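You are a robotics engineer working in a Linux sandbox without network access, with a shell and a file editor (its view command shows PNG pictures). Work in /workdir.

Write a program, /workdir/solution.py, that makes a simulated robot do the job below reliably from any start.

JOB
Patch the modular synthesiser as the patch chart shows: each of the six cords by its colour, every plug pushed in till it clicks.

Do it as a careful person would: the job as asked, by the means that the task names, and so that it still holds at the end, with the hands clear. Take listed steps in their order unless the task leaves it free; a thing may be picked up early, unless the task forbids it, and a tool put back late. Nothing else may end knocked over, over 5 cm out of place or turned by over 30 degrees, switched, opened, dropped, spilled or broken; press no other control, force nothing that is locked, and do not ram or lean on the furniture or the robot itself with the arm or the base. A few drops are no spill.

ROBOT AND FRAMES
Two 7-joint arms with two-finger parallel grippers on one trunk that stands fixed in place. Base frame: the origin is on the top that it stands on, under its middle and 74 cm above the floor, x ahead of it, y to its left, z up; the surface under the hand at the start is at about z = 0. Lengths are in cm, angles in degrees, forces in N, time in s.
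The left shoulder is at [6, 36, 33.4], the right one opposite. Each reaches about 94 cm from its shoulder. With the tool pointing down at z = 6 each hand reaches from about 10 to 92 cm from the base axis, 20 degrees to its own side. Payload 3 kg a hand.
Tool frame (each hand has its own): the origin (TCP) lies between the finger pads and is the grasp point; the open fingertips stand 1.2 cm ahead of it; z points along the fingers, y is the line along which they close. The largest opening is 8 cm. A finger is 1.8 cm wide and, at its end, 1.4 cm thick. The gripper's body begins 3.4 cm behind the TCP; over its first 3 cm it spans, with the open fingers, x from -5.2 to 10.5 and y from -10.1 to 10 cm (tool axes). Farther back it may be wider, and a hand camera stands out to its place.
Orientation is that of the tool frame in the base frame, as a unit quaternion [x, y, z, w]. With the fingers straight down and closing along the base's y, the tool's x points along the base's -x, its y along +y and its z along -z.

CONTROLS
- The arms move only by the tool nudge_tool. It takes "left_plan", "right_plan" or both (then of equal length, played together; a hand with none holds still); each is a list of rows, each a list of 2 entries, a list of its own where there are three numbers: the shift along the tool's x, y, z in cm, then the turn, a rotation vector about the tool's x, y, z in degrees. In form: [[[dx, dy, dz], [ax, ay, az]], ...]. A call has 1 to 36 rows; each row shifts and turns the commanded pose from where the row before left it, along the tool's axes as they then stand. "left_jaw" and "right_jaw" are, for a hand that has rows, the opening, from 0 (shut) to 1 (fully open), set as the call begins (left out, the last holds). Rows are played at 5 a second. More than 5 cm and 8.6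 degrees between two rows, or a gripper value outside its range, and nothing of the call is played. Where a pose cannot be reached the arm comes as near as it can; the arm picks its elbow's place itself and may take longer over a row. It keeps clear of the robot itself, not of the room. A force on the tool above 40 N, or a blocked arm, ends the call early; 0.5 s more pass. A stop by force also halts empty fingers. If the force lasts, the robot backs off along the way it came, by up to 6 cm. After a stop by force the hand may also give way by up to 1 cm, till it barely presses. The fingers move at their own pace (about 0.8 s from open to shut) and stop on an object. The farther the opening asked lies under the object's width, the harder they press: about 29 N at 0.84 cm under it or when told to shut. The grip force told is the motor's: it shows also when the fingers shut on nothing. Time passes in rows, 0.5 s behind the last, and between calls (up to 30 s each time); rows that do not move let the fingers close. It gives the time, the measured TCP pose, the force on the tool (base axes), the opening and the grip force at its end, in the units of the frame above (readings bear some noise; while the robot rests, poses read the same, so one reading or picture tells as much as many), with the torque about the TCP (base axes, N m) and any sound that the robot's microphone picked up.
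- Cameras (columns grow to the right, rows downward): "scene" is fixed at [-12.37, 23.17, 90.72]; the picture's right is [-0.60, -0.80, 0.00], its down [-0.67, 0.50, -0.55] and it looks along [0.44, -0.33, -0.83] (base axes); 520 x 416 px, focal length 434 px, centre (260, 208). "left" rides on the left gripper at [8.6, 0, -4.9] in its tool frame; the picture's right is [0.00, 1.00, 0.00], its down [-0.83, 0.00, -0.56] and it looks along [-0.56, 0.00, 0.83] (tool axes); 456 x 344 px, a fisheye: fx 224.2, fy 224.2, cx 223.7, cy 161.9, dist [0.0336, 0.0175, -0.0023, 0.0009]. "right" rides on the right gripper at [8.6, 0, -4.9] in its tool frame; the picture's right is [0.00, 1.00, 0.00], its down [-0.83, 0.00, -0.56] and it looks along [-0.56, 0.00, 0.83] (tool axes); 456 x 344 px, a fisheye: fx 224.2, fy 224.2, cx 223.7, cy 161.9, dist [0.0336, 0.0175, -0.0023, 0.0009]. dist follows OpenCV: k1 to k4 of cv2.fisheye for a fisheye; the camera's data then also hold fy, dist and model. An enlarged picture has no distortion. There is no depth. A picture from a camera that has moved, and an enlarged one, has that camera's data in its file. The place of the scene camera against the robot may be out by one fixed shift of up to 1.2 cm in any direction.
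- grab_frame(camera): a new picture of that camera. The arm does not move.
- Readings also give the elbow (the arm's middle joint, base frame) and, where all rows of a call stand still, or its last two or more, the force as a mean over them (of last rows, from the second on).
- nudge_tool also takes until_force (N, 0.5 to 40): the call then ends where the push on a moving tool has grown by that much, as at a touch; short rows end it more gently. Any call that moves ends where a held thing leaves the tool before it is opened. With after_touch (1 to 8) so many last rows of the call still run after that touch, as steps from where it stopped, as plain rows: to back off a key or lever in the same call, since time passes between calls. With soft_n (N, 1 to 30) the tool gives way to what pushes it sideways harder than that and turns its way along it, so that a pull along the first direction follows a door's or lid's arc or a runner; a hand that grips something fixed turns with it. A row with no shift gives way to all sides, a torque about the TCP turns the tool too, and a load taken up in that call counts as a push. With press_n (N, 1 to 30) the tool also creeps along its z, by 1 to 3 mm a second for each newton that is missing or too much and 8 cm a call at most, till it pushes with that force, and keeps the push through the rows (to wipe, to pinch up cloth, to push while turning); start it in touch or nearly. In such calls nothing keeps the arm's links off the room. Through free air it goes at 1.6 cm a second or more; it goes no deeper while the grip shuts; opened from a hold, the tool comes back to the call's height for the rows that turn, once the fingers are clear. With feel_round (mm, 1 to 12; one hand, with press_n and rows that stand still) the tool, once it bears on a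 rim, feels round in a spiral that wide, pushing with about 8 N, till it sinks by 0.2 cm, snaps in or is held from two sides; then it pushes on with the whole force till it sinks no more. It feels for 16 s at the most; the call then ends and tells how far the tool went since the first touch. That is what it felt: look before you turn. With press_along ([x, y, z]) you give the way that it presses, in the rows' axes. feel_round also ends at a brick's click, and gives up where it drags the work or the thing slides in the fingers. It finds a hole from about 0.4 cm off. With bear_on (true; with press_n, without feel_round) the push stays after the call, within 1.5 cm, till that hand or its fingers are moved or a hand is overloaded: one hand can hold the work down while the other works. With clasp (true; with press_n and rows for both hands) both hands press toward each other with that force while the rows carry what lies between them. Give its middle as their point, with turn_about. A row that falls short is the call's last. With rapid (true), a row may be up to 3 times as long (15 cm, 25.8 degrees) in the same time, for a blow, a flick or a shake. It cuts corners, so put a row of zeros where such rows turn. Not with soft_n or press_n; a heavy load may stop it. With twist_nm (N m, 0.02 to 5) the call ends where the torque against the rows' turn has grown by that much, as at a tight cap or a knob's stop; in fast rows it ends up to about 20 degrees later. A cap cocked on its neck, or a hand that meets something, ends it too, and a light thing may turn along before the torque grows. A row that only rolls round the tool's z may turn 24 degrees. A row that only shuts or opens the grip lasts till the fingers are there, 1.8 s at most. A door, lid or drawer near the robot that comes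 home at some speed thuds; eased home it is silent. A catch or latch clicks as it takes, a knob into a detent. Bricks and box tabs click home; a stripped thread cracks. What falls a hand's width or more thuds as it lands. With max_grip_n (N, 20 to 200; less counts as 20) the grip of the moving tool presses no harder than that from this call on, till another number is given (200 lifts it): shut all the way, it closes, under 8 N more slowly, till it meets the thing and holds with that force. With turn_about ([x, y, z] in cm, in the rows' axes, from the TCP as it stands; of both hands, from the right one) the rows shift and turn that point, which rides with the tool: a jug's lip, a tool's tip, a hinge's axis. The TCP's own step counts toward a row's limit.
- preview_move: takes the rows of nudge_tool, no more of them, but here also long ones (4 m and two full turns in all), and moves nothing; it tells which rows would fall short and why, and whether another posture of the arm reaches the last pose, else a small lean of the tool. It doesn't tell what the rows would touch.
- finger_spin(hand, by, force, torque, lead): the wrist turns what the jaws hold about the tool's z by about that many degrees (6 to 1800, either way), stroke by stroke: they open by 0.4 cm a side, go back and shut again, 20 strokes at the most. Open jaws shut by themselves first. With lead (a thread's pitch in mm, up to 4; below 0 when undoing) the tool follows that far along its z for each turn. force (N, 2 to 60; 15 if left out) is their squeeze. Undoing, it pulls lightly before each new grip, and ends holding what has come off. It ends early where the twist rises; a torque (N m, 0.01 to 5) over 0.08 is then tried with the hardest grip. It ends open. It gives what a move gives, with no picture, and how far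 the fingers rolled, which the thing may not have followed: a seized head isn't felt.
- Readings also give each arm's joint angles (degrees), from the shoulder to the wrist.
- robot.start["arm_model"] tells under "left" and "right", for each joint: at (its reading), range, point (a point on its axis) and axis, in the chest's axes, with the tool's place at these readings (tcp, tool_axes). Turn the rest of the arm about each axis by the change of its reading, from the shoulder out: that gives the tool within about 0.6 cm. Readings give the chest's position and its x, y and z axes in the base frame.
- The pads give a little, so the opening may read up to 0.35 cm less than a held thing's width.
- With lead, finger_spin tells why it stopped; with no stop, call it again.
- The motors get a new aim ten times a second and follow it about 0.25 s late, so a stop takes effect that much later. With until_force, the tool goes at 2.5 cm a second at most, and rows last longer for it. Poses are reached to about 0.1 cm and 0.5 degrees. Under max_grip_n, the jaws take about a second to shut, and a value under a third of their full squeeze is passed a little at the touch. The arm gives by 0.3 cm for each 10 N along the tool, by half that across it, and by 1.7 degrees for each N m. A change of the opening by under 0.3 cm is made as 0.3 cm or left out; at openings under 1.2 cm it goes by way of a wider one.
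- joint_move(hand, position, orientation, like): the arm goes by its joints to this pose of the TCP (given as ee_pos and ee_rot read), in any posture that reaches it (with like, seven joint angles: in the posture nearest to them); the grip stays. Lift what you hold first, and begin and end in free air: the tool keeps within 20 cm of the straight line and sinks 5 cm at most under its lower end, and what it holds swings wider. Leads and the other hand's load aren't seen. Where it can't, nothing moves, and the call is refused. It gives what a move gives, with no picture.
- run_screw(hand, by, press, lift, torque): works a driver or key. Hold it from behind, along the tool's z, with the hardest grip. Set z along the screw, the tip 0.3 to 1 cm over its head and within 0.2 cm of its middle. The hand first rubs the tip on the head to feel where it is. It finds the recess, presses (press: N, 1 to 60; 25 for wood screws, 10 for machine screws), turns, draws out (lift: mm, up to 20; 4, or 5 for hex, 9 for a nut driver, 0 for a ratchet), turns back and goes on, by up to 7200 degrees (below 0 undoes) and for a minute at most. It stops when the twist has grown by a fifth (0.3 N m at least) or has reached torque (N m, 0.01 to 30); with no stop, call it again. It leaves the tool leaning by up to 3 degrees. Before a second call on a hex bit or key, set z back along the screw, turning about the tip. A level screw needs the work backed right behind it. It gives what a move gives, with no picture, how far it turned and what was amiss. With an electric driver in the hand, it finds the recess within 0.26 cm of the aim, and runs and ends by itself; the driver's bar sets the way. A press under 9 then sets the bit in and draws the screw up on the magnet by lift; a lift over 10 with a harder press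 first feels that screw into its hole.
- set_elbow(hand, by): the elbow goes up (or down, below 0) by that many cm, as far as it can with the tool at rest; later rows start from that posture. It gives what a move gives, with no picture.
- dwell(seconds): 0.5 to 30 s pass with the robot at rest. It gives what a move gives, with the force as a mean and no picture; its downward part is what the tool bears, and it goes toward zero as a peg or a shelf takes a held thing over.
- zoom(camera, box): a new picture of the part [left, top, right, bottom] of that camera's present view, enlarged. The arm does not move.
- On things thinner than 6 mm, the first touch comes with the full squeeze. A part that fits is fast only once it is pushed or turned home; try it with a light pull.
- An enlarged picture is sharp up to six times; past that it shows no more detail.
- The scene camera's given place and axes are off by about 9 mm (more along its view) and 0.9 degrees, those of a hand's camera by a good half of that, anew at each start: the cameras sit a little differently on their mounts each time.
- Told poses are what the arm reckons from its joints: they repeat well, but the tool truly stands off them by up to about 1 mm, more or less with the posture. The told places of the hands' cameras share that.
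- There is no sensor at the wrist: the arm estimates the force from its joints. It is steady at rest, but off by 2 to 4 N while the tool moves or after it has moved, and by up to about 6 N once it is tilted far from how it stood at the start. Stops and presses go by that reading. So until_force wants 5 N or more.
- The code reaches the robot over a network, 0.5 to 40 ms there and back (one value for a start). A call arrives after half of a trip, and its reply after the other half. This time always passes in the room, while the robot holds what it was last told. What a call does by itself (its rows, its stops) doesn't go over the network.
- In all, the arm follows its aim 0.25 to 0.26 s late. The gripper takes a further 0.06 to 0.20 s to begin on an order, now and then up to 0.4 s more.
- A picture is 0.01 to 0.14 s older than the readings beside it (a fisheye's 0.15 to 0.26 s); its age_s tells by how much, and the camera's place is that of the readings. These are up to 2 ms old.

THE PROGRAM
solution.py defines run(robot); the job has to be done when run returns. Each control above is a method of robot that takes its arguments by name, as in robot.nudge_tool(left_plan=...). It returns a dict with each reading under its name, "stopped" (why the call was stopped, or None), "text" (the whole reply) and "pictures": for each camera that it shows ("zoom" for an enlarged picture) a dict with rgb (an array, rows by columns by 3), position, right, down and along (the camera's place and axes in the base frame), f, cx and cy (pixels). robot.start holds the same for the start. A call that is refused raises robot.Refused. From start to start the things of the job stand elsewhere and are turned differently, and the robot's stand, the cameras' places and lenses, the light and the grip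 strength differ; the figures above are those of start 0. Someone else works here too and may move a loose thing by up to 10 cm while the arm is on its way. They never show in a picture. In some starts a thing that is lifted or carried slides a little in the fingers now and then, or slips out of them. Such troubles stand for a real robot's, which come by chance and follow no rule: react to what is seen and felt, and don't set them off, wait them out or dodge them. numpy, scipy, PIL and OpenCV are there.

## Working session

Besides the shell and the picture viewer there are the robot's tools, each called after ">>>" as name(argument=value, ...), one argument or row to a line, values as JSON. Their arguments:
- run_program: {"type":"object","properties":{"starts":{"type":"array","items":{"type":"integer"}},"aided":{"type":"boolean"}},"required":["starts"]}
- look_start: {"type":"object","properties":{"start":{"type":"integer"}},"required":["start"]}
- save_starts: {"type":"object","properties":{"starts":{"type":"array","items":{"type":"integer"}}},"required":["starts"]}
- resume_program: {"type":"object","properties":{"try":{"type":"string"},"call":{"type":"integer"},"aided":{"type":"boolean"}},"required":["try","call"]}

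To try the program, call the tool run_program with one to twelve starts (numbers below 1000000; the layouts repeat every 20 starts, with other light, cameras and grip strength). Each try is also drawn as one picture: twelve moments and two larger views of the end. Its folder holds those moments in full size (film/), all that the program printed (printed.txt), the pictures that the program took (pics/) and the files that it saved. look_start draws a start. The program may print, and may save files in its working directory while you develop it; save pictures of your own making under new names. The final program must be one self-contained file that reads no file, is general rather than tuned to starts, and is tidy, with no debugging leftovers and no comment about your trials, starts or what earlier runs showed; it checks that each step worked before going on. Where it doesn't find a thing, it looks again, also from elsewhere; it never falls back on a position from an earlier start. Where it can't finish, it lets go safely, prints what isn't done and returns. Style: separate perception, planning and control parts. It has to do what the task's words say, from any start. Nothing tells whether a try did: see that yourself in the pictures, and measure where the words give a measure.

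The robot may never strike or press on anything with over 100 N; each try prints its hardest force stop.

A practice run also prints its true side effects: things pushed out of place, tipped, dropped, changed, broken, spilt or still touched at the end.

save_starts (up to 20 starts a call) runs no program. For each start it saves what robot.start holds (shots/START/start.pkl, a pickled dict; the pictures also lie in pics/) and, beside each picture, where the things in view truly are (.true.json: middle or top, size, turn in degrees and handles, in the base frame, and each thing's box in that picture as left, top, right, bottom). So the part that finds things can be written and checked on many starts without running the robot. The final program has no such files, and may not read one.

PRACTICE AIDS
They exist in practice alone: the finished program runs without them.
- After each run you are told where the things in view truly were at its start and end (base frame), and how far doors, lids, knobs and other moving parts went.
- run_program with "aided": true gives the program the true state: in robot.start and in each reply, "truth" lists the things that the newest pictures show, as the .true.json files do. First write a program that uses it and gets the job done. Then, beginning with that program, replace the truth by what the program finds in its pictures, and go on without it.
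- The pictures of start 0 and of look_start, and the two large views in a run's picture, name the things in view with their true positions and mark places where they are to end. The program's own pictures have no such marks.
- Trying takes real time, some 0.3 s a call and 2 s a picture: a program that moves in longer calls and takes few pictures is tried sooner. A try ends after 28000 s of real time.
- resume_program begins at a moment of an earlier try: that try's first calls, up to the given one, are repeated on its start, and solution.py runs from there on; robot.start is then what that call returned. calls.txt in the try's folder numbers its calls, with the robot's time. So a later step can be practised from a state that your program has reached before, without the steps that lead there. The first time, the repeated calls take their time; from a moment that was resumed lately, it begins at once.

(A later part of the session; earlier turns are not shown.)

```bash
cd /workdir; sed -n 290,560p dev/src/30_plan.py; sed -n 272,290p dev/src/50_task.py
```

```text
# Where the tools stand in the frame of the plug that they hold: the giver upright or, at a cost, leaning a little;
# the taker lengthwise; and the taker when it lets a plug fall flat.
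GIVE = frame((0.8, 0, 0.1), (-1, 0, 0), (0, 0, 1))
GIVES = ((GIVE, 0.0), (shift(-0.15, 0, -0.8) @ turn("y", -10) @ shift(0.4, 0, 0.8) @ GIVE, 1.0),
         (shift(-0.42, 0, -0.7) @ turn("y", 8) @ shift(0.4, 0, 0.8) @ GIVE, 1.0))
TAKE = shift(z=-2.2)
SLANTING = shift(z=PIN_LENGTH) @ turn("y", -50) @ shift(z=-PIN_LENGTH) @ TAKE
TAIL = np.array([0, 0, -BARREL_LENGTH - SLEEVE_LENGTH])
PICK_OPENING, TAKE_OPENING, LOOSE_OPENING = 2.5, 4.5, 1.9
ROLL = 42.0
FINGERTIP, FINGER_HALF_WIDTH = 1.2, 0.9
HOVER, AIM_HEIGHT, OVER_PLUGS, FULL_DROP, HANGING = 7.0, 2.4, 16.0, 35.0, 43.0

# `thing` is a lying plug or piece of cord, `hold` the tool's pose in its frame, and `drop`, for a piece of cord,
# how far the longer end will hang.
Grasp = namedtuple("Grasp", "thing hold drop")
Transfer = namedtuple("Transfer", "cost grasp pick offer take jack insertion landing")
# What bears on one cord: its open jacks, where its seated end is, all seated plugs, points on the other cords and
# on all lying plugs, where grasps have failed, and how the arms stand.
Scene = namedtuple("Scene", "jacks anchor seated litter plugs failures postures")


def lifted(pose, height):
    """The same pose at another height."""
    return shift(z=height - pose[..., 2, 3]) @ pose


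def between(first, second, share):
    """A pose on the straight way from one pose to another."""
    change = inverse(first) @ second
    return first @ at(origin(change) * share) @ spin(rotation_vector(change) * share)


def squared(values, scale):
    return (np.maximum(values, 0) / scale) ** 2


def nearest(points, others):
    """For each point, how far it is on the table to the nearest of the others."""
    return cKDTree(others[:, :2]).query(points[..., :2])[0] if len(others) else np.full(points.shape[:-1], 99.0)


def leaning_holds(depth, middle, skews):
    """Holds on a lying thing from both ends, leaning and skew, with the fingertips a depth under its axis; their costs."""
    way, skew, lean = grid((0, 180), skews, (0, -12, 16, 30, 42))
    corner = shift(FINGER_HALF_WIDTH * np.sign(lean), 0, -FINGERTIP)
    holds = shift(-depth, 0, middle) @ turn("x", way + skew) @ turn("y", lean - 90) @ corner
    return zip(holds, squared(abs(lean), 26) + abs(skew) / 25)


def crowding(tools, scene):
    """The cost of setting the open fingers down among other things, or where a grasp has failed before."""
    fingers = carry(tools, [(0, side * (PICK_OPENING / 2 + 0.6), FINGERTIP) for side in (-1, 1)])
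    costs = squared(1.7 - nearest(fingers, scene.plugs), 0.2) + squared(2.2 - nearest(fingers, scene.litter), 1.2)
    return np.minimum(costs.sum(-1), 10) + sum(4.0 * (length(origin(tools) - place) < 1.2) for place in scene.failures)


def leash(start, anchor, slack=25.0):
    """A rule for the tool poses of a carrying hand: the cord hangs clear, or stays slack towards its anchor."""
    if anchor is None:
        return lambda tools: tools[:, 2, 3] > min(start[2], HANGING) - 5
    most = max(slack, length(start - anchor) + 1)
    return lambda tools: (length(origin(tools) - anchor) < most) & (tools[:, 2, 3] > OVER_PLUGS - 2)


def leash_to_jack(start, anchor, landing):
    """The same for the way from the handover to the jack."""
    return leash(start, anchor) if landing is None else leash(start, origin(landing), CORD_LENGTH + 1)


class Planner:
    """Works out how a plug gets from the table through both hands into its jack."""

    def __init__(self, motion, panel):
        self.motion, self.world, self.panel = motion, motion.world, panel

    def mouth(self, jack):
        return carry(self.panel, JACKS[jack])

    def anchor(self, jack):
        """Where the cord leaves a plug that sits in the jack."""
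        return self.mouth(jack) - TAIL

    def joined(self, first, end, second, rule):
        """Whether there is a way from a step of one chain to the start of the next."""
        return self.motion.route(first.hand, first.joints[end], second.joints[0], 2, PARKED, rule) is not None

    def pick(self, hand, grasp, scene, extra=0.0):
        """From a sidelong look down to a grasp and up again: till the cord hangs free, or a little towards its anchor."""
        tool = grasp.thing @ grasp.hold
        if scene.anchor is None:
            x, y, z, roll = grid((0, 10, 20, -8), (0, -12, 12, -24, 24), (HANGING, HANGING - 12), (-ROLL, ROLL))
            tops, price = shift(x, y) @ lifted(tool, z), np.hypot(x, y) / 20 + (HANGING - z) / 6
        else:
            price, z, roll = grid((0.15, 0.35, 0.6), (21, 17), (-ROLL, ROLL))
            tops = at((scene.anchor - origin(tool)) * [1, 1, 0] * price[:, None]) @ lifted(tool, z)
        hover = tool @ shift(z=-HOVER)
        poses = [hover @ turn("z", roll), tool, hover] + [between(hover, tops, share) for share in (1 / 3, 2 / 3, 1)]
        return self.motion.best(hand, poses, price + extra + crowding(tool, scene), PICK_OPENING, scene.postures[hand], ("table",))

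    def insertion(self, hand, jack, cord_way, seated, tops=(OVER_PLUGS,)):
        """Down from some heights into a jack, with the side where the cord leaves the fingers turned about the given way."""
        tools = self.panel @ at(JACKS[jack]) @ turn("z", np.arange(0, 360, 10)) @ DOWNWARD @ TAKE
        price = squared(np.degrees(np.arccos(np.clip(-tools[:, :3, 0] @ cord_way, -1, 1))) - 25, 75)
        for other in set(seated) - {jack}:
            x, y, _ = carry(inverse(tools), self.mouth(other)).T
            price += 1.5 * ((x > 0) & (x < 6) & (abs(y) < 1.6)) + squared(4.2 - np.hypot(2 * x, y), 0.8)
        poses = [lifted(tools, top) for top in tops] + [shift(z=AIM_HEIGHT) @ tools, tools]
        return self.motion.best(hand, poses, price, LOOSE_OPENING, None, ("synth", f"plug {jack}"))

    def pickers(self, jacks, seated):
        """The hands whose partner can put a plug into one of the jacks."""
        return [OTHER[hand] for hand in HANDS
                if any(self.insertion(hand, jack, self.panel[:3, 0], seated).cost < 9 for jack in jacks)]

    def handover(self, pick, hold, insertion, anchor, landing):
        """The giver's chain (lay the cord, offer, draw back) and the taker's (look twice, line up, take, roll both ways)."""
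        motion, giver, taker, count = self.motion, pick.hand, insertion.hand, 300
        if landing is None:
            places = anchor + motion.rng.uniform([-11, -12, 12], [7, 12, 17], (count, 3))
            price = squared(length(places - anchor) - 16, 3)
        else:
            places = carry(landing, motion.rng.uniform([20, -6, -22], [26, 6, -13], (count, 3)))
            price = squared(length(places - origin(landing)) - 27, 3)
        outward = np.sign(motion.arms[giver].shoulder[1]) * 90
        azimuth, tilt, roll = motion.rng.uniform([outward - 90, 52, -25], [outward + 90, 88, 25], (count, 3)).T
        level = at(places) @ turn("z", azimuth) @ turn("y", 180 - tilt) @ turn("z", 180)
        give, take = level @ turn("z", roll) @ hold, level @ TAKE
        offers = [give, give @ shift(3, 0, -8)]
        wait = take @ shift(3, 0, -6)
        takes = [wait @ turn("z", -ROLL), wait @ turn("z", ROLL), take @ shift(z=-3), take,
                 take @ turn("z", -ROLL), take @ turn("z", ROLL)]
        if landing is not None:
            over = at(origin(landing) - carry(level, (0, 0, -7))) @ give
            offers[:0] = lifted(over, HANGING), lifted(over, FULL_DROP + 1), between(lifted(over, FULL_DROP + 1), give, 0.5)
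        offer_joints, costs = motion.stage(giver, offers, 3, pick.joints[-1], tries=2)
        costs += price + squared(abs(roll), 30)
        kept = np.argsort(costs)[:100]
        offers, takes = [poses[kept] for poses in offers], [poses[kept] for poses in takes]
        take_joints, take_costs = motion.stage(taker, takes, TAKE_OPENING, insertion.joints[0], tries=2)
        offer_joints, costs = offer_joints[:, kept], costs[kept] + take_costs
        for offer, take in ((-2, 0), (-2, 1), (-2, 3), (-1, 4), (-1, 5)):
            gaps = sphere_gaps(motion.arms[giver].spheres(offer_joints[offer], 3),
                               motion.arms[taker].spheres(take_joints[take], 3))
            gaps[:, :HAND_SPHERES, :HAND_SPHERES] = np.inf
            costs += np.where(gaps.min((1, 2)) < 1.5, np.inf, squared(5 - gaps.min((1, 2)), 3))
        for hand, chain in ((giver, offer_joints), (taker, take_joints)):
            for joints in chain:
                costs[motion.clearance(hand, joints, 3, PARKED) < 1] = np.inf
        for _ in range(4):
            offer, take = Chain(giver, offers, offer_joints, costs), Chain(taker, takes, take_joints, costs)
            if np.isinf(offer.cost) or (
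                    self.joined(pick, -1, offer, leash(origin(pick.poses[-1]), anchor))
                    and self.joined(take, 3, insertion, leash_to_jack(origin(take.poses[3]), anchor, landing))):
                return offer, take
            log('     no route')  #DBG
            costs[offer.choice] = np.inf
        offer.cost = np.inf
        return offer, take

    def resting(self, plugs, pickers, litter, scatter):
        """For places where a plug might lie, give or take a scatter, how hard it would be to pick up."""
        room = self.world.distance(carry(plugs, [(0, 0, -4), (0, 0, 0), (0, 0, 4)]), ("table",)).min(1)
        costs, free = np.where(room > 3, squared(5 + scatter - room, 3), np.inf), room > 3
        costs += squared(4 + scatter - nearest(origin(plugs), litter), 2.6)
        for side, back in ((0, 0), (1, 1), (-1, 1)):
            places = plugs[free] @ shift(0, side * scatter, -back * scatter / 2) @ turn("x", -7 * side * scatter)
            least = np.full(len(places), 8.0)
            for hand in pickers:
                for hold, price in GIVES:
                    tools = places[least > price + 0.5] @ hold
                    picks = self.motion.stage(hand, [tools, tools @ shift(z=-HOVER)], PICK_OPENING, None, PARKED, ("table",), 1)[1]
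                    least[least > price + 0.5] = np.minimum(least[least > price + 0.5], picks + price)
            costs[free] += least / 2
        return costs

    def landings(self, scene):
        """Triples of cost, first jack and a place where the cord's other plug may wait; the best first."""
        options = []
        for first, second in (scene.jacks, scene.jacks[::-1]):
            angle, reach = grid(np.arange(0, 360, 10), (18.0, 21.0, 24.0, 27.0))
            plugs = at(self.mouth(first) * [1, 1, 0]) @ turn("z", angle) @ shift(reach, 0, BARREL_RADIUS) @ LYING
            costs = self.resting(plugs, self.pickers([second], scene.seated), scene.litter, 3) + squared(reach - 24, 3)
            options += [(cost, first, plug) for cost, plug in zip(costs, plugs) if cost < 16]
        return sorted(options, key=lambda option: option[0])

    def transfer(self, plugs, scene):
        """The best way to get one of the lying plugs into one of the open jacks; None if there is none."""
        plans, landings = [], None
        grasps = [(Grasp(plug, hold, None), price) for plug in plugs for hold, price in GIVES]
        for giver in self.pickers(scene.jacks, scene.seated) if plugs else ():
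            pick, grasp = min(((self.pick(giver, grasp, scene, price), grasp) for grasp, price in grasps),
                              key=lambda pair: pair[0].cost)
            log('   plan', giver, 'pick', round(pick.cost, 1), 'crowd', crowding(grasp.thing @ GIVE, scene), 'lean', rotation_vector(inverse(GIVE) @ grasp.hold)[1].round())  #DBG
            if pick.cost > 9:
                continue
            if landings is None:
                landings = self.landings(scene) if scene.anchor is None else [(0, scene.jacks[0], None)] * 3
            tried = 0
            for cost, jack, landing in landings:
                if tried == 8 or any(plan.cost < cost + pick.cost + 4 for plan in plans):
                    break
                cord_way = self.panel[:3, 0] if landing is None else landing[:3, 2]
                insertion = self.insertion(OTHER[giver], jack, cord_way, scene.seated)
                if np.isfinite(insertion.cost):
                    offer, take = self.handover(pick, grasp.hold, insertion, scene.anchor, landing)
                    log('     try', jack, 'landing', round(cost, 1), '' if landing is None else origin(landing)[:2], 'insertion', round(insertion.cost, 1), 'handover', round(offer.cost, 1), origin(take.poses[3]), take.poses[3][:3, 2])  #DBG
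                    tried, cost = tried + 1, cost + pick.cost + insertion.cost + offer.cost
                    plans.append(Transfer(cost, grasp, pick, offer, take, jack, insertion, landing))
        return min((plan for plan in plans if np.isfinite(plan.cost)), key=lambda plan: plan.cost, default=None)

    def staging(self, hand, grasp, now, pickers, scene):
        """A chain that lays a held cord out so that one of the pickers can take its plug."""
        rng, count = self.motion.rng, 700
        if scene.anchor is None:
            x, y, way = rng.uniform([8, -70, 0], [52, 70, 360], (count, 3)).T
            plugs = shift(x, y, BARREL_RADIUS) @ turn("z", way) @ LYING
            cord = self.world.distance(carry(plugs, np.linspace((0, 0, -4), (0, 0, -24), 6)), ("table",)).min(1)
            plugs, price = plugs[cord > 1], squared(6 - cord[cord > 1], 4)
        else:
            angle, reach, way = rng.uniform([0, 14, -50], [360, 26, 50], (count // 2, 3)).T
            plugs = at(scene.anchor * [1, 1, 0]) @ turn("z", angle) @ shift(reach, 0, BARREL_RADIUS) @ turn("z", way) @ LYING
            price = squared(abs(way), 50)
        price = price + self.resting(plugs, pickers, scene.litter, 3 if grasp.drop else 1)
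        plugs, price = plugs[np.argsort(price)[:120]], np.sort(price)[:120]
        if grasp.drop:
            plugs, price = np.repeat(plugs, 3, 0), np.repeat(price, 3)
            hold = turn("x", rng.uniform(0, 360, len(plugs))) @ shift(x=1.5) @ GIVE
            drop, over, down = grasp.drop, plugs @ hold, plugs @ shift(z=-0.8 * grasp.drop) @ hold
        else:
            drop, over, down = FULL_DROP, plugs @ shift(z=-22) @ grasp.hold, plugs @ grasp.hold
        low = shift(z=4) @ down
        poses = [lifted(down, OVER_PLUGS)]
        if scene.anchor is None:
            poses = [lifted(over, HANGING), lifted(over, drop + 1), between(lifted(over, drop + 1), low, 0.5)]
        return self.motion.best(hand, poses + [low, down], price, PICK_OPENING, now, ("table",))

    def restaging(self, plugs, cord, scene):
        """A grasp on a plug or the cord, its pick and a better way to lay it out; None if there is none."""
        options = [(Grasp(plug, hold, None), price) for plug in plugs for middle in (-1.0, -2.0)
                   for hold, price in leaning_holds(BARREL_RADIUS - 0.15, middle, (0,))]
        for piece in cord if scene.anchor is None else ():
            near = min([length(origin(piece) - carry(plug, TAIL)) for plug in plugs], default=8)
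            options += [(Grasp(piece, hold, max(FULL_DROP - near, 20)), price + 1.5 + near / 10)
                        for hold, price in leaning_holds(CORD_RADIUS, 0, (0, -32, 32))]
        if not options:
            return None
        grasps, price = zip(*options)
        tools = np.array([grasp.thing @ grasp.hold for grasp in grasps])
        costs = np.concatenate([np.min([self.motion.stage(hand, [tools @ shift(z=-HOVER), tools], PICK_OPENING, None, PARKED,
                                                          ("table",), 2, swivel)[1] + cost for swivel, cost in SWIVELS], 0)
                                + price + crowding(tools, scene) for hand in HANDS])
        pickers, tried = self.pickers(scene.jacks, scene.seated), dict.fromkeys(HANDS, 0)
        for k in np.argsort(costs)[:min(40, np.isfinite(costs).sum())]:
            hand, grasp = HANDS[k // len(grasps)], grasps[k % len(grasps)]
            if tried[hand] == 4:
                continue
            pick = self.pick(hand, grasp, scene)
            if pick.cost < 12:
                tried[hand] += 1
                staging = self.staging(hand, grasp, pick.joints[-1], pickers, scene)
                log('   restage', hand, 'drop', grasp.drop, origin(grasp.thing)[:2], pick.poses[1][:3, 2], 'costs', round(costs[k], 1), round(pick.cost, 1), round(staging.cost, 1), origin(staging.poses[0])[:2], origin(staging.poses[-1])[:2], pickers)  #DBG
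                if staging.cost < 13 and self.joined(pick, -1, staging, leash(origin(pick.poses[-1]), scene.anchor)):
                    return grasp, pick, staging
        return None
        if length(origin(rig.pose(hand)) - origin(tool)) > 0.25:
            raise Mishap("something is in the way of the fingers")
        width = rig.grip(hand, 0)
        if not (width < 0.7 if grasp.drop else abs(width - GRIPPED_BARREL) < 0.14):
            raise Mishap("the fingers closed on something else")
        self.held, grip = (hand, grasp), squared_up(inverse(rig.pose(hand)) @ thing)
        self.failures[colour].pop()
        rig.move(hand, tool @ shift(z=-2), step=1.0)
        rig.move(hand, *chain.poses[2:], step=2.5)
        return grip

    def lower(self, chain, end):
        """Lets a hanging cord come to rest, then lays it down along a chain."""
        self.rig.call("dwell", seconds=3)
        self.rig.move(chain.hand, *chain.poses[1:end], step=1.5)

    def lay(self, colour, staging, anchor):
        """Lays the held cord out where its plug can be taken."""
        rig, (hand, grasp), down = self.rig, self.held, staging.poses[-1]
```

```bash
cd /workdir; cat dev/src/20_see.py
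```

```text
# ======================================================================================
# Perception
# ======================================================================================


def told_pose(picture):
    return frame(np.asarray(picture["position"], float), picture["along"], np.asarray(picture["right"], float))


class View:
    """A picture with its camera model."""

    def __init__(self, picture, pose=None, cast=0.0):
        self.picture, self.rgb, self.cast = picture, np.asarray(picture["rgb"]), cast
        self.pose = told_pose(picture) if pose is None else pose
        self.eye = origin(self.pose)
        self.focal = np.array([picture["f"], picture.get("fy", picture["f"])])
        self.centre = np.array([picture["cx"], picture["cy"]]) - 0.5
        self.distortion = picture["dist"] if picture.get("model") == "fisheye" else None

    def placed(self, pose):
        """The same picture with the camera taken to stand elsewhere."""
        return View(self.picture, pose, self.cast)

    def project(self, points):
        local = (points - self.eye) @ self.pose[:3, :3]
        if self.distortion is None:
            return self.centre + self.focal * local[..., :2] / np.maximum(local[..., 2:], 1e-3)
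        angle = np.arctan2(length(local[..., :2]), local[..., 2])[..., None]
        bent = angle * np.polyval(np.r_[self.distortion[::-1], 1], angle ** 2)
        return self.centre + self.focal * bent * unit(local[..., :2])

    def sample(self, image, points):
        """An image's values where points show in it; NaN outside."""
        return sample_pixels(image, self.project(points))


def sample_pixels(image, pixels):
    flat = np.clip(pixels.reshape(-1, 2), -10, 5000).astype(np.float32)
    padded = np.pad(flat, ((0, -len(flat) % 1024), (0, 0))).reshape(-1, 1024, 2)
    values = cv2.remap(np.asarray(image, np.float32), padded, None, cv2.INTER_LINEAR, borderValue=(np.nan,) * 4)
    return values.reshape((-1,) + image.shape[2:])[:len(flat)].reshape(pixels.shape[:-1] + image.shape[2:])


def plane(pose, xs, ys):
    """A raster of points in the xy plane of a pose."""
    x, y = np.meshgrid(xs, ys, indexing="ij")
    return carry(pose, np.stack([x, y, np.zeros_like(x)], -1))


def chroma(rgb):
    """Two colour coordinates that don't change with brightness; a colour cast only shifts them."""
    red, green, blue = np.moveaxis(np.log(np.asarray(rgb, np.float32) + 12), -1, 0)
    return np.stack([(red - green) / 2 ** 0.5, (red + green - 2 * blue) / 6 ** 0.5], -1)


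def likeness(views, points, colours):
    """For each row of points, the best correlation of a view's colours there with the given ones."""
    wanted = chroma(colours) - chroma(colours).mean(0)
    scores = []
    for view, image in views:
        seen = view.sample(image, points)
        known = np.isfinite(seen)
        seen = np.nan_to_num(seen)
        seen = (seen - seen.sum(-2, keepdims=True) / np.maximum(known.sum(-2, keepdims=True), 1)) * known
        spread = np.sqrt(((seen ** 2).sum((-1, -2)) + 0.01 * len(wanted)) * (wanted ** 2).sum())
        scores.append((seen * wanted).sum((-1, -2)) / spread)
    return np.max(scores, 0)


def find_pattern(views, points, colours, stand, xs, ys):
    """Where a flat colour pattern stands on the table, and how well it fits; `stand` lifts and tilts it."""
    images = [(view, chroma(cv2.GaussianBlur(view.rgb, (0, 0), 0.8))) for view in views]
    places = np.stack(grid(xs, ys, np.arange(-32, 33, 4.0)), 1)
    for size in (1.0, 0.4, 0.15, 0):
        poses = shift(places[:, 0], places[:, 1]) @ turn("z", places[:, 2]) @ stand
        scores = np.concatenate([likeness(images, carry(part, points), colours)
                                 for part in np.array_split(poses, len(poses) // 4000 + 1)])
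        places = places[scores.argmax()] + size * np.stack(grid(*[np.linspace(-1.5, 1.5, 7)] * 3), 1) * [1, 1, 2]
    return poses[scores.argmax()], scores.max()


def find_panel(views):
    """The panel's rough pose from the colours of its modules."""
    module, side, x = grid(np.arange(6), (-2.6, 2.6), (-6.9, -3.0, 3.0, 6.9))
    points = np.stack([x, MODULE_MIDDLES[module] + side, 0 * x], 1)
    colours = np.array(MODULE_COLOURS)[module]
    rim_x, rim_module = grid((-11.5, 11.5), np.arange(1, 5))
    rim = np.stack([rim_x, MODULE_MIDDLES[rim_module], np.full(len(rim_x), -PANEL_HEIGHT)], 1)
    pose, score = find_pattern(views, np.r_[points, rim], np.r_[colours, [(200, 170, 120)] * len(rim)],
                               shift(z=PANEL_HEIGHT), np.arange(15, 55, 1.5), np.arange(-45, 45, 1.5))
    log('panel', origin(pose), heading(pose[:3, 0]), score)  #DBG
    return pose if score > 0.75 else None


def chart_patches():
    """Points on the chart's module headers, its legend and the bare paper, with their colours."""
    points, colours = [], []
    for middle, colour in zip(MODULE_MIDDLES[1:5], MODULE_COLOURS[1:5]):
        points += [(CHART_HEADER + up, middle + side, 0) for side in (-2.9, 0, 2.9) for up in (-0.6, 0.6)]
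        colours += [colour] * 6
    for row, colour in enumerate(CORD_COLOURS.values()):
        points += [(LEGEND_TOP - row * LEGEND_STEP + up, LEGEND_SIDE + side, 0) for side in (-2.8, 2.8) for up in (-0.4, 0.4)]
        colours += [colour] * 4
    bare = [(x, y, 0) for x in (2, 7, 12, 28) for y in (-18, -9, 0, 10)]
    return np.array(points + bare, float), np.array(colours + [(220, 220, 220)] * len(bare))


def find_chart(views):
    """The chart's rough pose."""
    pose, score = find_pattern(views, *chart_patches(), turn("y", -CHART_SLOPE),
                               np.arange(36, 72, 1.0), np.arange(-50, 50, 1.5))
    log('chart', origin(pose), heading(pose[:3, 0]), score)  #DBG
    return pose if score > 0.6 else None


def disc(radius, cell):
    """A smoothing kernel in the shape of a disc."""
    span = np.arange(-int(radius / cell) - 1, int(radius / cell) + 2) * cell
    kernel = np.clip((radius - np.hypot(*np.meshgrid(span, span))) / cell + 0.5, 0, 1)
    return (kernel / kernel.sum()).astype(np.float32)


def peak(image):
    """The place of an image's highest value, finer than a pixel; None if it lies on the border."""
    row, column = np.unravel_index(np.argmax(image), image.shape)
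    if not (0 < row < image.shape[0] - 1 and 0 < column < image.shape[1] - 1):
        return None
    lines = np.array([image[row - 1:row + 2, column], image[row, column - 1:column + 2]])
    return np.array([row, column]) + (lines[:, 0] - lines[:, 2]) / (2 * lines @ [1, -2, 1] - 1e-9)


def hole_map(view, points, cell):
    """How much each point of a raster looks like the dark mouth of a jack."""
    light = np.log(view.sample(view.rgb.max(2), points) + 15)
    unseen = ndimage.maximum_filter(np.isnan(light), int(0.9 / cell))
    light = np.nan_to_num(light, nan=4.0)
    mouth = cv2.filter2D(light, -1, disc(0.9 * HOLE_RADIUS, cell))
    reach = 1.7 * HOLE_RADIUS / cell
    blurred = cv2.GaussianBlur(light, (0, 0), 0.08 / cell)
    ring = [ndimage.shift(blurred, reach * np.array([np.cos(a), np.sin(a)]), order=0, mode="nearest")
            for a in np.arange(12) * np.pi / 6]
    return np.where(unseen, 0, np.min(ring, 0) - mouth), np.where(unseen, -9, -mouth)


def align_jacks(view, panel):
    """Where on the panel's plane the jacks seem to lie in a view whose camera is only roughly known."""
    cell, xs, ys = 0.08, np.arange(-12, 6, 0.08), np.arange(-26, 26, 0.08)
    holes = ndimage.maximum_filter(hole_map(view, plane(panel, xs, ys), cell)[0].clip(0, 0.5), 7)
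    holes = cv2.GaussianBlur(holes, (0, 0), 1.5)
    x, y, yaw, scale = grid(np.arange(-3, 3.1, 0.25), np.arange(-3, 3.1, 0.25), np.arange(-4, 4.1, 1), (0.96, 0.98, 1, 1.02, 1.04))
    points = carry(shift(x, y) @ turn("z", yaw), JACK_POINTS) * scale[:, None, None]
    scores = np.nan_to_num(sample_pixels(holes, (points[..., 1::-1] - [ys[0], xs[0]]) / cell)).sum(1)
    return points[scores.argmax()]


def find_holes(view, panel, guesses, reach):
    """The pixel of the jack mouth near each guess (panel frame), or NaN where none shows."""
    cell = 0.025
    span = np.arange(-reach - 0.6, reach + 0.6, cell)
    inner = np.abs(span) <= reach
    pixels = np.full((len(guesses), 2), np.nan)
    for k, guess in enumerate(guesses):
        holes, darkness = hole_map(view, plane(panel @ at(guess), span, span), cell)
        holes, darkness = holes[inner][:, inner], darkness[inner][:, inner]
        if holes.max() > 0.2:
            place = peak(np.where(ndimage.maximum_filter(holes, 7) == holes.max(), darkness, -9))
            if place is not None:
                pixels[k] = view.project(carry(panel @ at(guess), np.r_[span[inner][0] + place * cell, 0]))
    return pixels


def hole_misses(view, panel, pixels):
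    """How far, in cm across the line of sight, the jacks stand from the pixels where they were found."""
    points = carry(panel, JACK_POINTS)
    misses = (view.project(points) - pixels) / view.focal * length(points - view.eye)[:, None]
    return misses[np.isfinite(misses[:, 0])]


def refine_panel(view, panel, jack, taken):
    """The panel's pose, shifted to fit the open jacks round the given one; also whether that one shows."""
    wanted = np.array([name not in taken and length(JACKS[name] - JACKS[jack]) < 8 for name in JACKS])
    pixels = np.full((len(JACKS), 2), np.nan)
    pixels[wanted] = find_holes(view, panel, JACK_POINTS[wanted], 0.35)

    def misses(numbers):
        return np.r_[hole_misses(view, panel @ at(numbers), pixels).ravel() / 0.015, numbers / 0.3]

    numbers = optimize.least_squares(misses, np.zeros(3), loss="soft_l1", x_scale=0.1).x
    agree = length(hole_misses(view, panel @ at(numbers), pixels)) < 0.05
    names = [name for name, pixel in zip(JACKS, pixels) if np.isfinite(pixel[0])]
    log('   holes', numbers.round(3).tolist(), dict(zip(names, (10 * length(hole_misses(view, panel @ at(numbers), pixels))).round(2).tolist())))  #DBG
    return panel @ at(numbers), jack in np.array(names)[agree]


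def calibrate(views, panel):
    """From views of the jacks by one hand: the camera's correction and the panel's pose; None if they disagree."""
    guesses, reach, numbers = [align_jacks(view, panel) for view in views], 0.5, np.zeros(9)

    def unpack(numbers):
        correction = tweak(numbers)
        return [view.placed(view.pose @ correction) for view in views], panel @ shift(*numbers[6:8]) @ turn("z", numbers[8])

    def misses(numbers, found):
        placed, pose = unpack(numbers)
        return np.concatenate([hole_misses(view, pose, pixels).ravel() for view, pixels in zip(placed, found)])

    for scale in (0.1, 0.02):
        placed, pose = unpack(numbers)
        found = [find_holes(view, pose, guess, reach) for view, guess in zip(placed, guesses)]
        numbers = optimize.least_squares(lambda n: np.r_[misses(n, found), n[:6] * 0.01], numbers,
                                         loss="cauchy", f_scale=scale, x_scale=0.1).x
        guesses, reach = [JACK_POINTS] * len(views), 0.25
    rest = length(misses(numbers, found).reshape(-1, 2))
    log('calibrate', numbers.round(3).tolist(), len(rest), np.percentile(rest, [50, 90]) * 10, origin(unpack(numbers)[1]))  #DBG
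    return (tweak(numbers), unpack(numbers)[1]) if (rest < 0.08).sum() >= 5 * len(views) else None


def refine_chart(view, chart):
    """The chart's pose that best lays its colour patches on a close view."""
    points, colours = chart_patches()
    for blur in (5, 2):
        image = [(view, chroma(cv2.GaussianBlur(view.rgb, (0, 0), blur)))]

        def misfit(numbers):
            slid = numbers * [1, 1, 1, 2, 2, 2]
            return 1e-3 * numbers[3:5] @ numbers[3:5] - likeness(image, carry(chart @ tweak(slid), points), colours)

        start = np.r_[np.zeros((1, 6)), np.eye(6) * blur / 4]
        fit = optimize.minimize(misfit, np.zeros(6), method="Nelder-Mead", options=dict(initial_simplex=start, xatol=0.02))
        chart = chart @ tweak(fit.x * [1, 1, 1, 2, 2, 2])
    return chart, -fit.fun


def read_chart(view, chart):
    """The two jacks that the chart's diagram marks in each colour; None if it can't be read."""
    cell = 0.08
    span = np.arange(-0.96, 1, cell)
    legend = [np.nanmedian(chroma(view.sample(view.rgb, plane(
        chart @ shift(LEGEND_TOP - row * LEGEND_STEP, LEGEND_SIDE), (-0.3, 0, 0.3), (-2.9, -2.7, 2.7, 2.9)))), (0, 1))
        for row in range(len(CORD_COLOURS))]
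    paper = np.nanmedian(chroma(view.sample(view.rgb, plane(chart, (14, 19, 23), np.arange(-19, 19)))), (0, 1))
    legend = np.array(legend) - paper
    patch = {colour: [] for colour in CORD_COLOURS}
    for name, (row, side, _) in JACKS.items():
        tint = chroma(view.sample(view.rgb, plane(chart @ shift(CHART_ROWS[row], side), span, span))) - paper
        shares = tint @ legend.T / (legend ** 2).sum(1)
        kinds = np.where(shares.max(2) > 0.4, (unit(tint) @ unit(legend).T).argmax(2), -1)
        cover = [cv2.filter2D((kinds == k).astype(np.float32), -1, disc(0.4, cell))[5:-5, 5:-5].max() for k in range(len(legend))]
        if max(cover) > 0.75:
            patch[list(CORD_COLOURS)[np.argmax(cover)]].append(name)
        log('  dot', name, np.array(cover)) if 0.5 < max(cover) < 0.9 else 0  #DBG
    return patch if all(len(names) == 2 for names in patch.values()) else None


def colour_cast(view, points):
    """How the camera tints things, judged by the wood at the given points of the table."""
    seen = chroma(view.sample(view.rgb, points)).reshape(-1, 2) - chroma(WOOD)
    seen = seen[length(seen) < 0.3]
    return np.median(seen, 0) if len(seen) > 50 else np.zeros(2)


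def stretch_distance(points, ends):
    """How far points lie from the line between two ends."""
    first, last = np.array(ends, np.float32)
    share = np.clip((points - first) @ (last - first) / length(last - first) ** 2, 0, 1)
    return length(points - first - share[..., None] * (last - first))


def tint(view, colour):
    """For each pixel, how surely it has a cord's colour, from 0 to 1."""
    rgb = cv2.GaussianBlur(view.rgb, (0, 0), 0.8)
    seen = chroma(rgb) - view.cast
    others = [paint for name, paint in CORD_PAINTS.items() if name != colour] + [BACKGROUND]
    rival = np.min([stretch_distance(seen, paint) for paint in others], 0)
    return np.clip(0.5 + 6 * (rival - stretch_distance(seen, CORD_PAINTS[colour])), 0, 1) * (rgb.max(2) > 22)


def plug_template():
    """Points round a lying plug (plug frame) and how much each should have the plug's colour."""
    parts = [(np.linspace(-2.6, -0.2, 7), (-0.42, 0, 0.42), 1.0), ((-3.1, -3.5, -3.9, -4.4), (0,), 0.3),
             (np.linspace(-2.6, -0.2, 5), (-0.95, 0.95), -0.5), ((0.35, 0.7, 1.1), (-0.4, 0, 0.4), -0.6),
             ((-3.3, -3.8), (-0.62, 0.62), -0.2)]
    points, weights = [], []
    for zs, ys, weight in parts:
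        z, y = grid(zs, ys)
        points.append(np.stack([0 * z, y, z], 1))
        weights.append(np.full(len(z), weight / len(z)))
    return np.concatenate(points), np.concatenate(weights)


def find_plugs(view, image, points):
    """Poses of up to two plugs lying at raster points, best first; `image` is the view's tint for their colour."""
    ring = 0.35 * np.array([(0, 0, 0), (1, 0, 0), (-1, 0, 0), (0, 1, 0), (0, -1, 0)])
    points = points[view.sample(image, points[:, None] + ring).mean(1) > 0.65]
    points = points[::len(points) // 1500 + 1]
    if not len(points):
        return []
    template, weights = plug_template()
    lying = turn("z", np.arange(0, 360, 7.5)) @ LYING @ shift(z=BARREL_LENGTH / 2)
    scores = np.nan_to_num(view.sample(image, points[:, None, None] + carry(lying, template))) @ weights
    plugs = []
    while scores.max() > 0.8 and len(plugs) < 2:
        place, way = np.unravel_index(scores.argmax(), scores.shape)
        plugs.append(at(points[place]) @ lying[way])
        log('   plug', origin(plugs[-1]), heading(plugs[-1][:3, 2]).round(), scores.max().round(2))  #DBG
        local = carry(inverse(plugs[-1]), points)
        scores[(abs(local[:, 1]) < 1.0) & (abs(local[:, 2] + 2) < 3.2)] = 0
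    return plugs


def find_cord(view, image, points):
    """Poses along a thin cord lying at raster points, each with its z axis along the cord."""
    points = points[view.sample(image, points) > 0.55]
    if len(points) < 30:
        return np.zeros((0, 4, 4))
    tree, poses = cKDTree(points), []
    for point in points[np.unique(np.floor(points[:, :2] / 1.5), axis=0, return_index=True)[1]]:
        near = points[tree.query_ball_point(point, 1.6)]
        spreads, axes = np.linalg.eigh(np.cov(near[:, :2].T)) if len(near) > 8 else (np.zeros(2), None)
        if spreads[1] > 0.55 and spreads[0] < 0.06:
            poses.append(frame(near.mean(0), np.r_[axes[:, 1], 0], UP))
    return np.array(poses).reshape(-1, 4, 4)


def cord_under_fingers(view, tool):
    """Whether a cord shows where the open fingers are to come down."""
    x, y, side = grid(np.linspace(-0.9, 0.9, 7), np.linspace(1.0, 2.5, 8), (-1, 1))
    points = carry(tool, np.stack([x, side * y, 0 * x + 1.1], 1))
    return any((view.sample(tint(view, colour), points) > 0.6).mean() > 0.04 for colour in CORD_COLOURS)


def plug_outline(plug, eye):
    """Points on the outline of a plug's barrel and sleeve as seen from an eye, and the outward direction at each."""
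    x, y, z = carry(inverse(plug), eye)
    facing, half = np.arctan2(y, x), np.arccos(min(BARREL_RADIUS / np.hypot(x, y), 1))
    hidden = max(z + BARREL_LENGTH, 0) / np.hypot(x, y) * BARREL_RADIUS
    depths = np.r_[np.linspace(0.1, BARREL_LENGTH - 0.12, 16), BARREL_LENGTH + np.linspace(0.15, SLEEVE_LENGTH - 0.1, 6)]
    depths = depths[(depths < BARREL_LENGTH) | (depths > BARREL_LENGTH + max(hidden, 0.5 * abs(z) / np.hypot(x, y)))]
    angle, depth = grid(facing + half * np.array([-1, 1]), depths)
    along = np.tile(UP, (len(angle), 1))
    for end, face_shows in ((0.0, z > 0), (BARREL_LENGTH, z < -BARREL_LENGTH)):
        arc = np.linspace(-1.25, 1.25, 14) if end == 0 else np.r_[np.linspace(-1.3, -0.7, 6), np.linspace(0.7, 1.3, 6)]
        rim = facing + np.pi * face_shows + arc
        angle, depth = np.r_[angle, rim], np.r_[depth, np.full(len(rim), end)]
        along = np.r_[along, np.stack([-np.sin(rim), np.cos(rim), 0 * rim], 1)]
    radius = np.where(depth > BARREL_LENGTH, np.interp(depth - BARREL_LENGTH, (0, SLEEVE_LENGTH), SLEEVE_RADII), BARREL_RADIUS)
    points = np.stack([radius * np.cos(angle), radius * np.sin(angle), -depth], 1)
    outward = unit(np.cross(along, points - (x, y, z)))
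    return points, outward * np.sign((outward * (points + UP * BARREL_LENGTH / 2)).sum(1))[:, None]


def behind_fingers(points, eye, opening):
    """Whether the fingers touch or hide points, all in the tool frame."""
    ray = points[:, None] + unit(eye - points)[:, None] * np.linspace(0, 4, 21)[:, None]
    return ((abs(ray[..., 0]) < 1.05) & (ray[..., 2] < 1.3) & (abs(ray[..., 1]) > opening / 2 - 0.06)).any(1)


def visible_outline(view, plug, opening):
    points, outward = plug_outline(plug, view.eye)
    keep = slice(None) if opening is None else ~behind_fingers(carry(plug, points), view.eye, opening)
    return points[keep], outward[keep]


def match_outline(views, images, plug, spread, opening):
    """The change of a plug's pose, by random search, that best puts its colour inside its outline and not outside."""
    rng, numbers = np.random.default_rng(0), np.zeros(5)
    for reach, band in ((1.3, 0.28), (0.6, 0.2), (0.3, 0.12)):
        tries = numbers + reach * spread * rng.normal(size=(1200, 5))
        poses = plug @ at(tries[:, :3]) @ spin(np.c_[tries[:, 3:], np.zeros(len(tries))])
        scores = -0.4 * ((tries / spread) ** 2).sum(1)
        for view, image in zip(views, images):
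            points, outward = visible_outline(view, plug @ tweak(np.r_[numbers, 0]), opening)
            soft = cv2.GaussianBlur(image, (0, 0), 0.4 * band * view.focal[0] / length(origin(plug) - view.eye))
            inside, outside = (view.sample(soft, carry(poses, points + side * band * outward)) for side in (-0.8, 1))
            scores += np.nan_to_num(inside - outside).sum(1)
        numbers = tries[np.argsort(-scores)[:12]].mean(0)
    return numbers


def trace_outline(view, image, plug, reach, opening):
    """Outline points (plug frame), the pixels of the edges found near them, those edges' normals and weights."""
    points, outward = visible_outline(view, plug, opening)
    pixels = view.project(carry(plug, points))
    normals = unit(view.project(carry(plug, points + 0.01 * outward)) - pixels)
    scale = view.focal[0] / length(origin(plug) - view.eye)
    band = max(6, int(0.3 * scale))
    steps = np.arange(-int(2 * reach * scale) - band - 4, int(2 * reach * scale) + band + 5) / 2
    lines = pixels[:, None] + normals[:, None] * steps[:, None]
    rgb = np.sqrt(sample_pixels(cv2.GaussianBlur(view.rgb.astype(np.float32), (0, 0), 1.0), lines))
    slope = np.nan_to_num(length(np.gradient(rgb, axis=1))) * 2
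    share = ndimage.uniform_filter1d(np.nan_to_num(sample_pixels(image, lines)), band, axis=1)
    inside, outside = np.roll(share, band // 2 + 2, 1), np.roll(share, -band // 2 - 2, 1)
    crest = slope >= ndimage.maximum_filter1d(slope, 5, axis=1)
    merit = crest * np.sqrt(slope) * (0.15 + inside) * (1.15 - outside) * (1 - 0.4 * (steps / steps[-1]) ** 2)
    best = merit[:, band:-band].argmax(1) + band
    rows = np.arange(len(points))
    around = best[:, None] + np.arange(-3, 4)
    mass = np.maximum(slope[rows[:, None], around] - 0.6 * slope[rows, best][:, None], 0) + 1e-9
    found = pixels + normals * ((mass * steps[around]).sum(1) / mass.sum(1))[:, None]
    return points, found, normals / scale, np.clip(merit[rows, best] / 0.4, 0, 1) ** 2


def fit_plug(views, colour, plug, spread, opening=None, foreign=()):
    """The plug's pose that best explains its outline, and the share of the outline that agrees.

    `spread` tells how far each of the five numbers of the pose may be off. With an `opening` all is in the frame of
    the tool that holds the plug. The views numbered in `foreign` share an unknown small shift of their camera.
    """
    images = [tint(view, colour).astype(np.float32) for view in views]
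    numbers = np.r_[match_outline(views, images, plug, np.array(spread), opening), 0, 0, 0]
    log('   rough', numbers[:5])  #DBG
    spread = np.r_[spread, 0.1, 0.1, 0.1]

    def unpack(numbers):
        placed = [view.placed(view.pose @ at(numbers[5:])) if k in foreign else view for k, view in enumerate(views)]
        return placed, plug @ tweak(np.r_[numbers[:5], 0])

    def misses(numbers, traces):
        placed, pose = unpack(numbers)
        return np.concatenate([((view.project(carry(pose, points)) - found) * normals).sum(1)
                               for view, (points, found, normals, _) in zip(placed, traces)])

    for reach in np.geomspace(0.22, 0.08, 4):
        placed, pose = unpack(numbers)
        traces = [trace_outline(view, image, pose, reach, opening) for view, image in zip(placed, images)]
        weights = np.concatenate([trace[3] for trace in traces])
        for _ in range(4):
            now = misses(numbers, traces)
            slopes = np.stack([misses(numbers + 1e-3 * step, traces) - now for step in np.eye(8)], 1) / 1e-3
            trust = weights / (1 + (now / (0.45 * reach)) ** 2) ** 2 / (0.4 * reach) ** 2
            normal = slopes.T @ (slopes * trust[:, None]) + np.diag(spread ** -2.0)
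            numbers = numbers - np.linalg.solve(normal, slopes.T @ (trust * now) + numbers / spread ** 2)
    good = (abs(misses(numbers, traces)) < 0.055) & (weights > 0.3)
    fit_plug.last = (unpack(numbers), traces, good)  #DBG
    log('   fit', numbers, 'good', good.mean().round(2), len(good), 'sd', np.sqrt(np.diag(np.linalg.inv(normal)))[:5])  #DBG
    return unpack(numbers)[1], good.mean() if len(good) else 0.0
```

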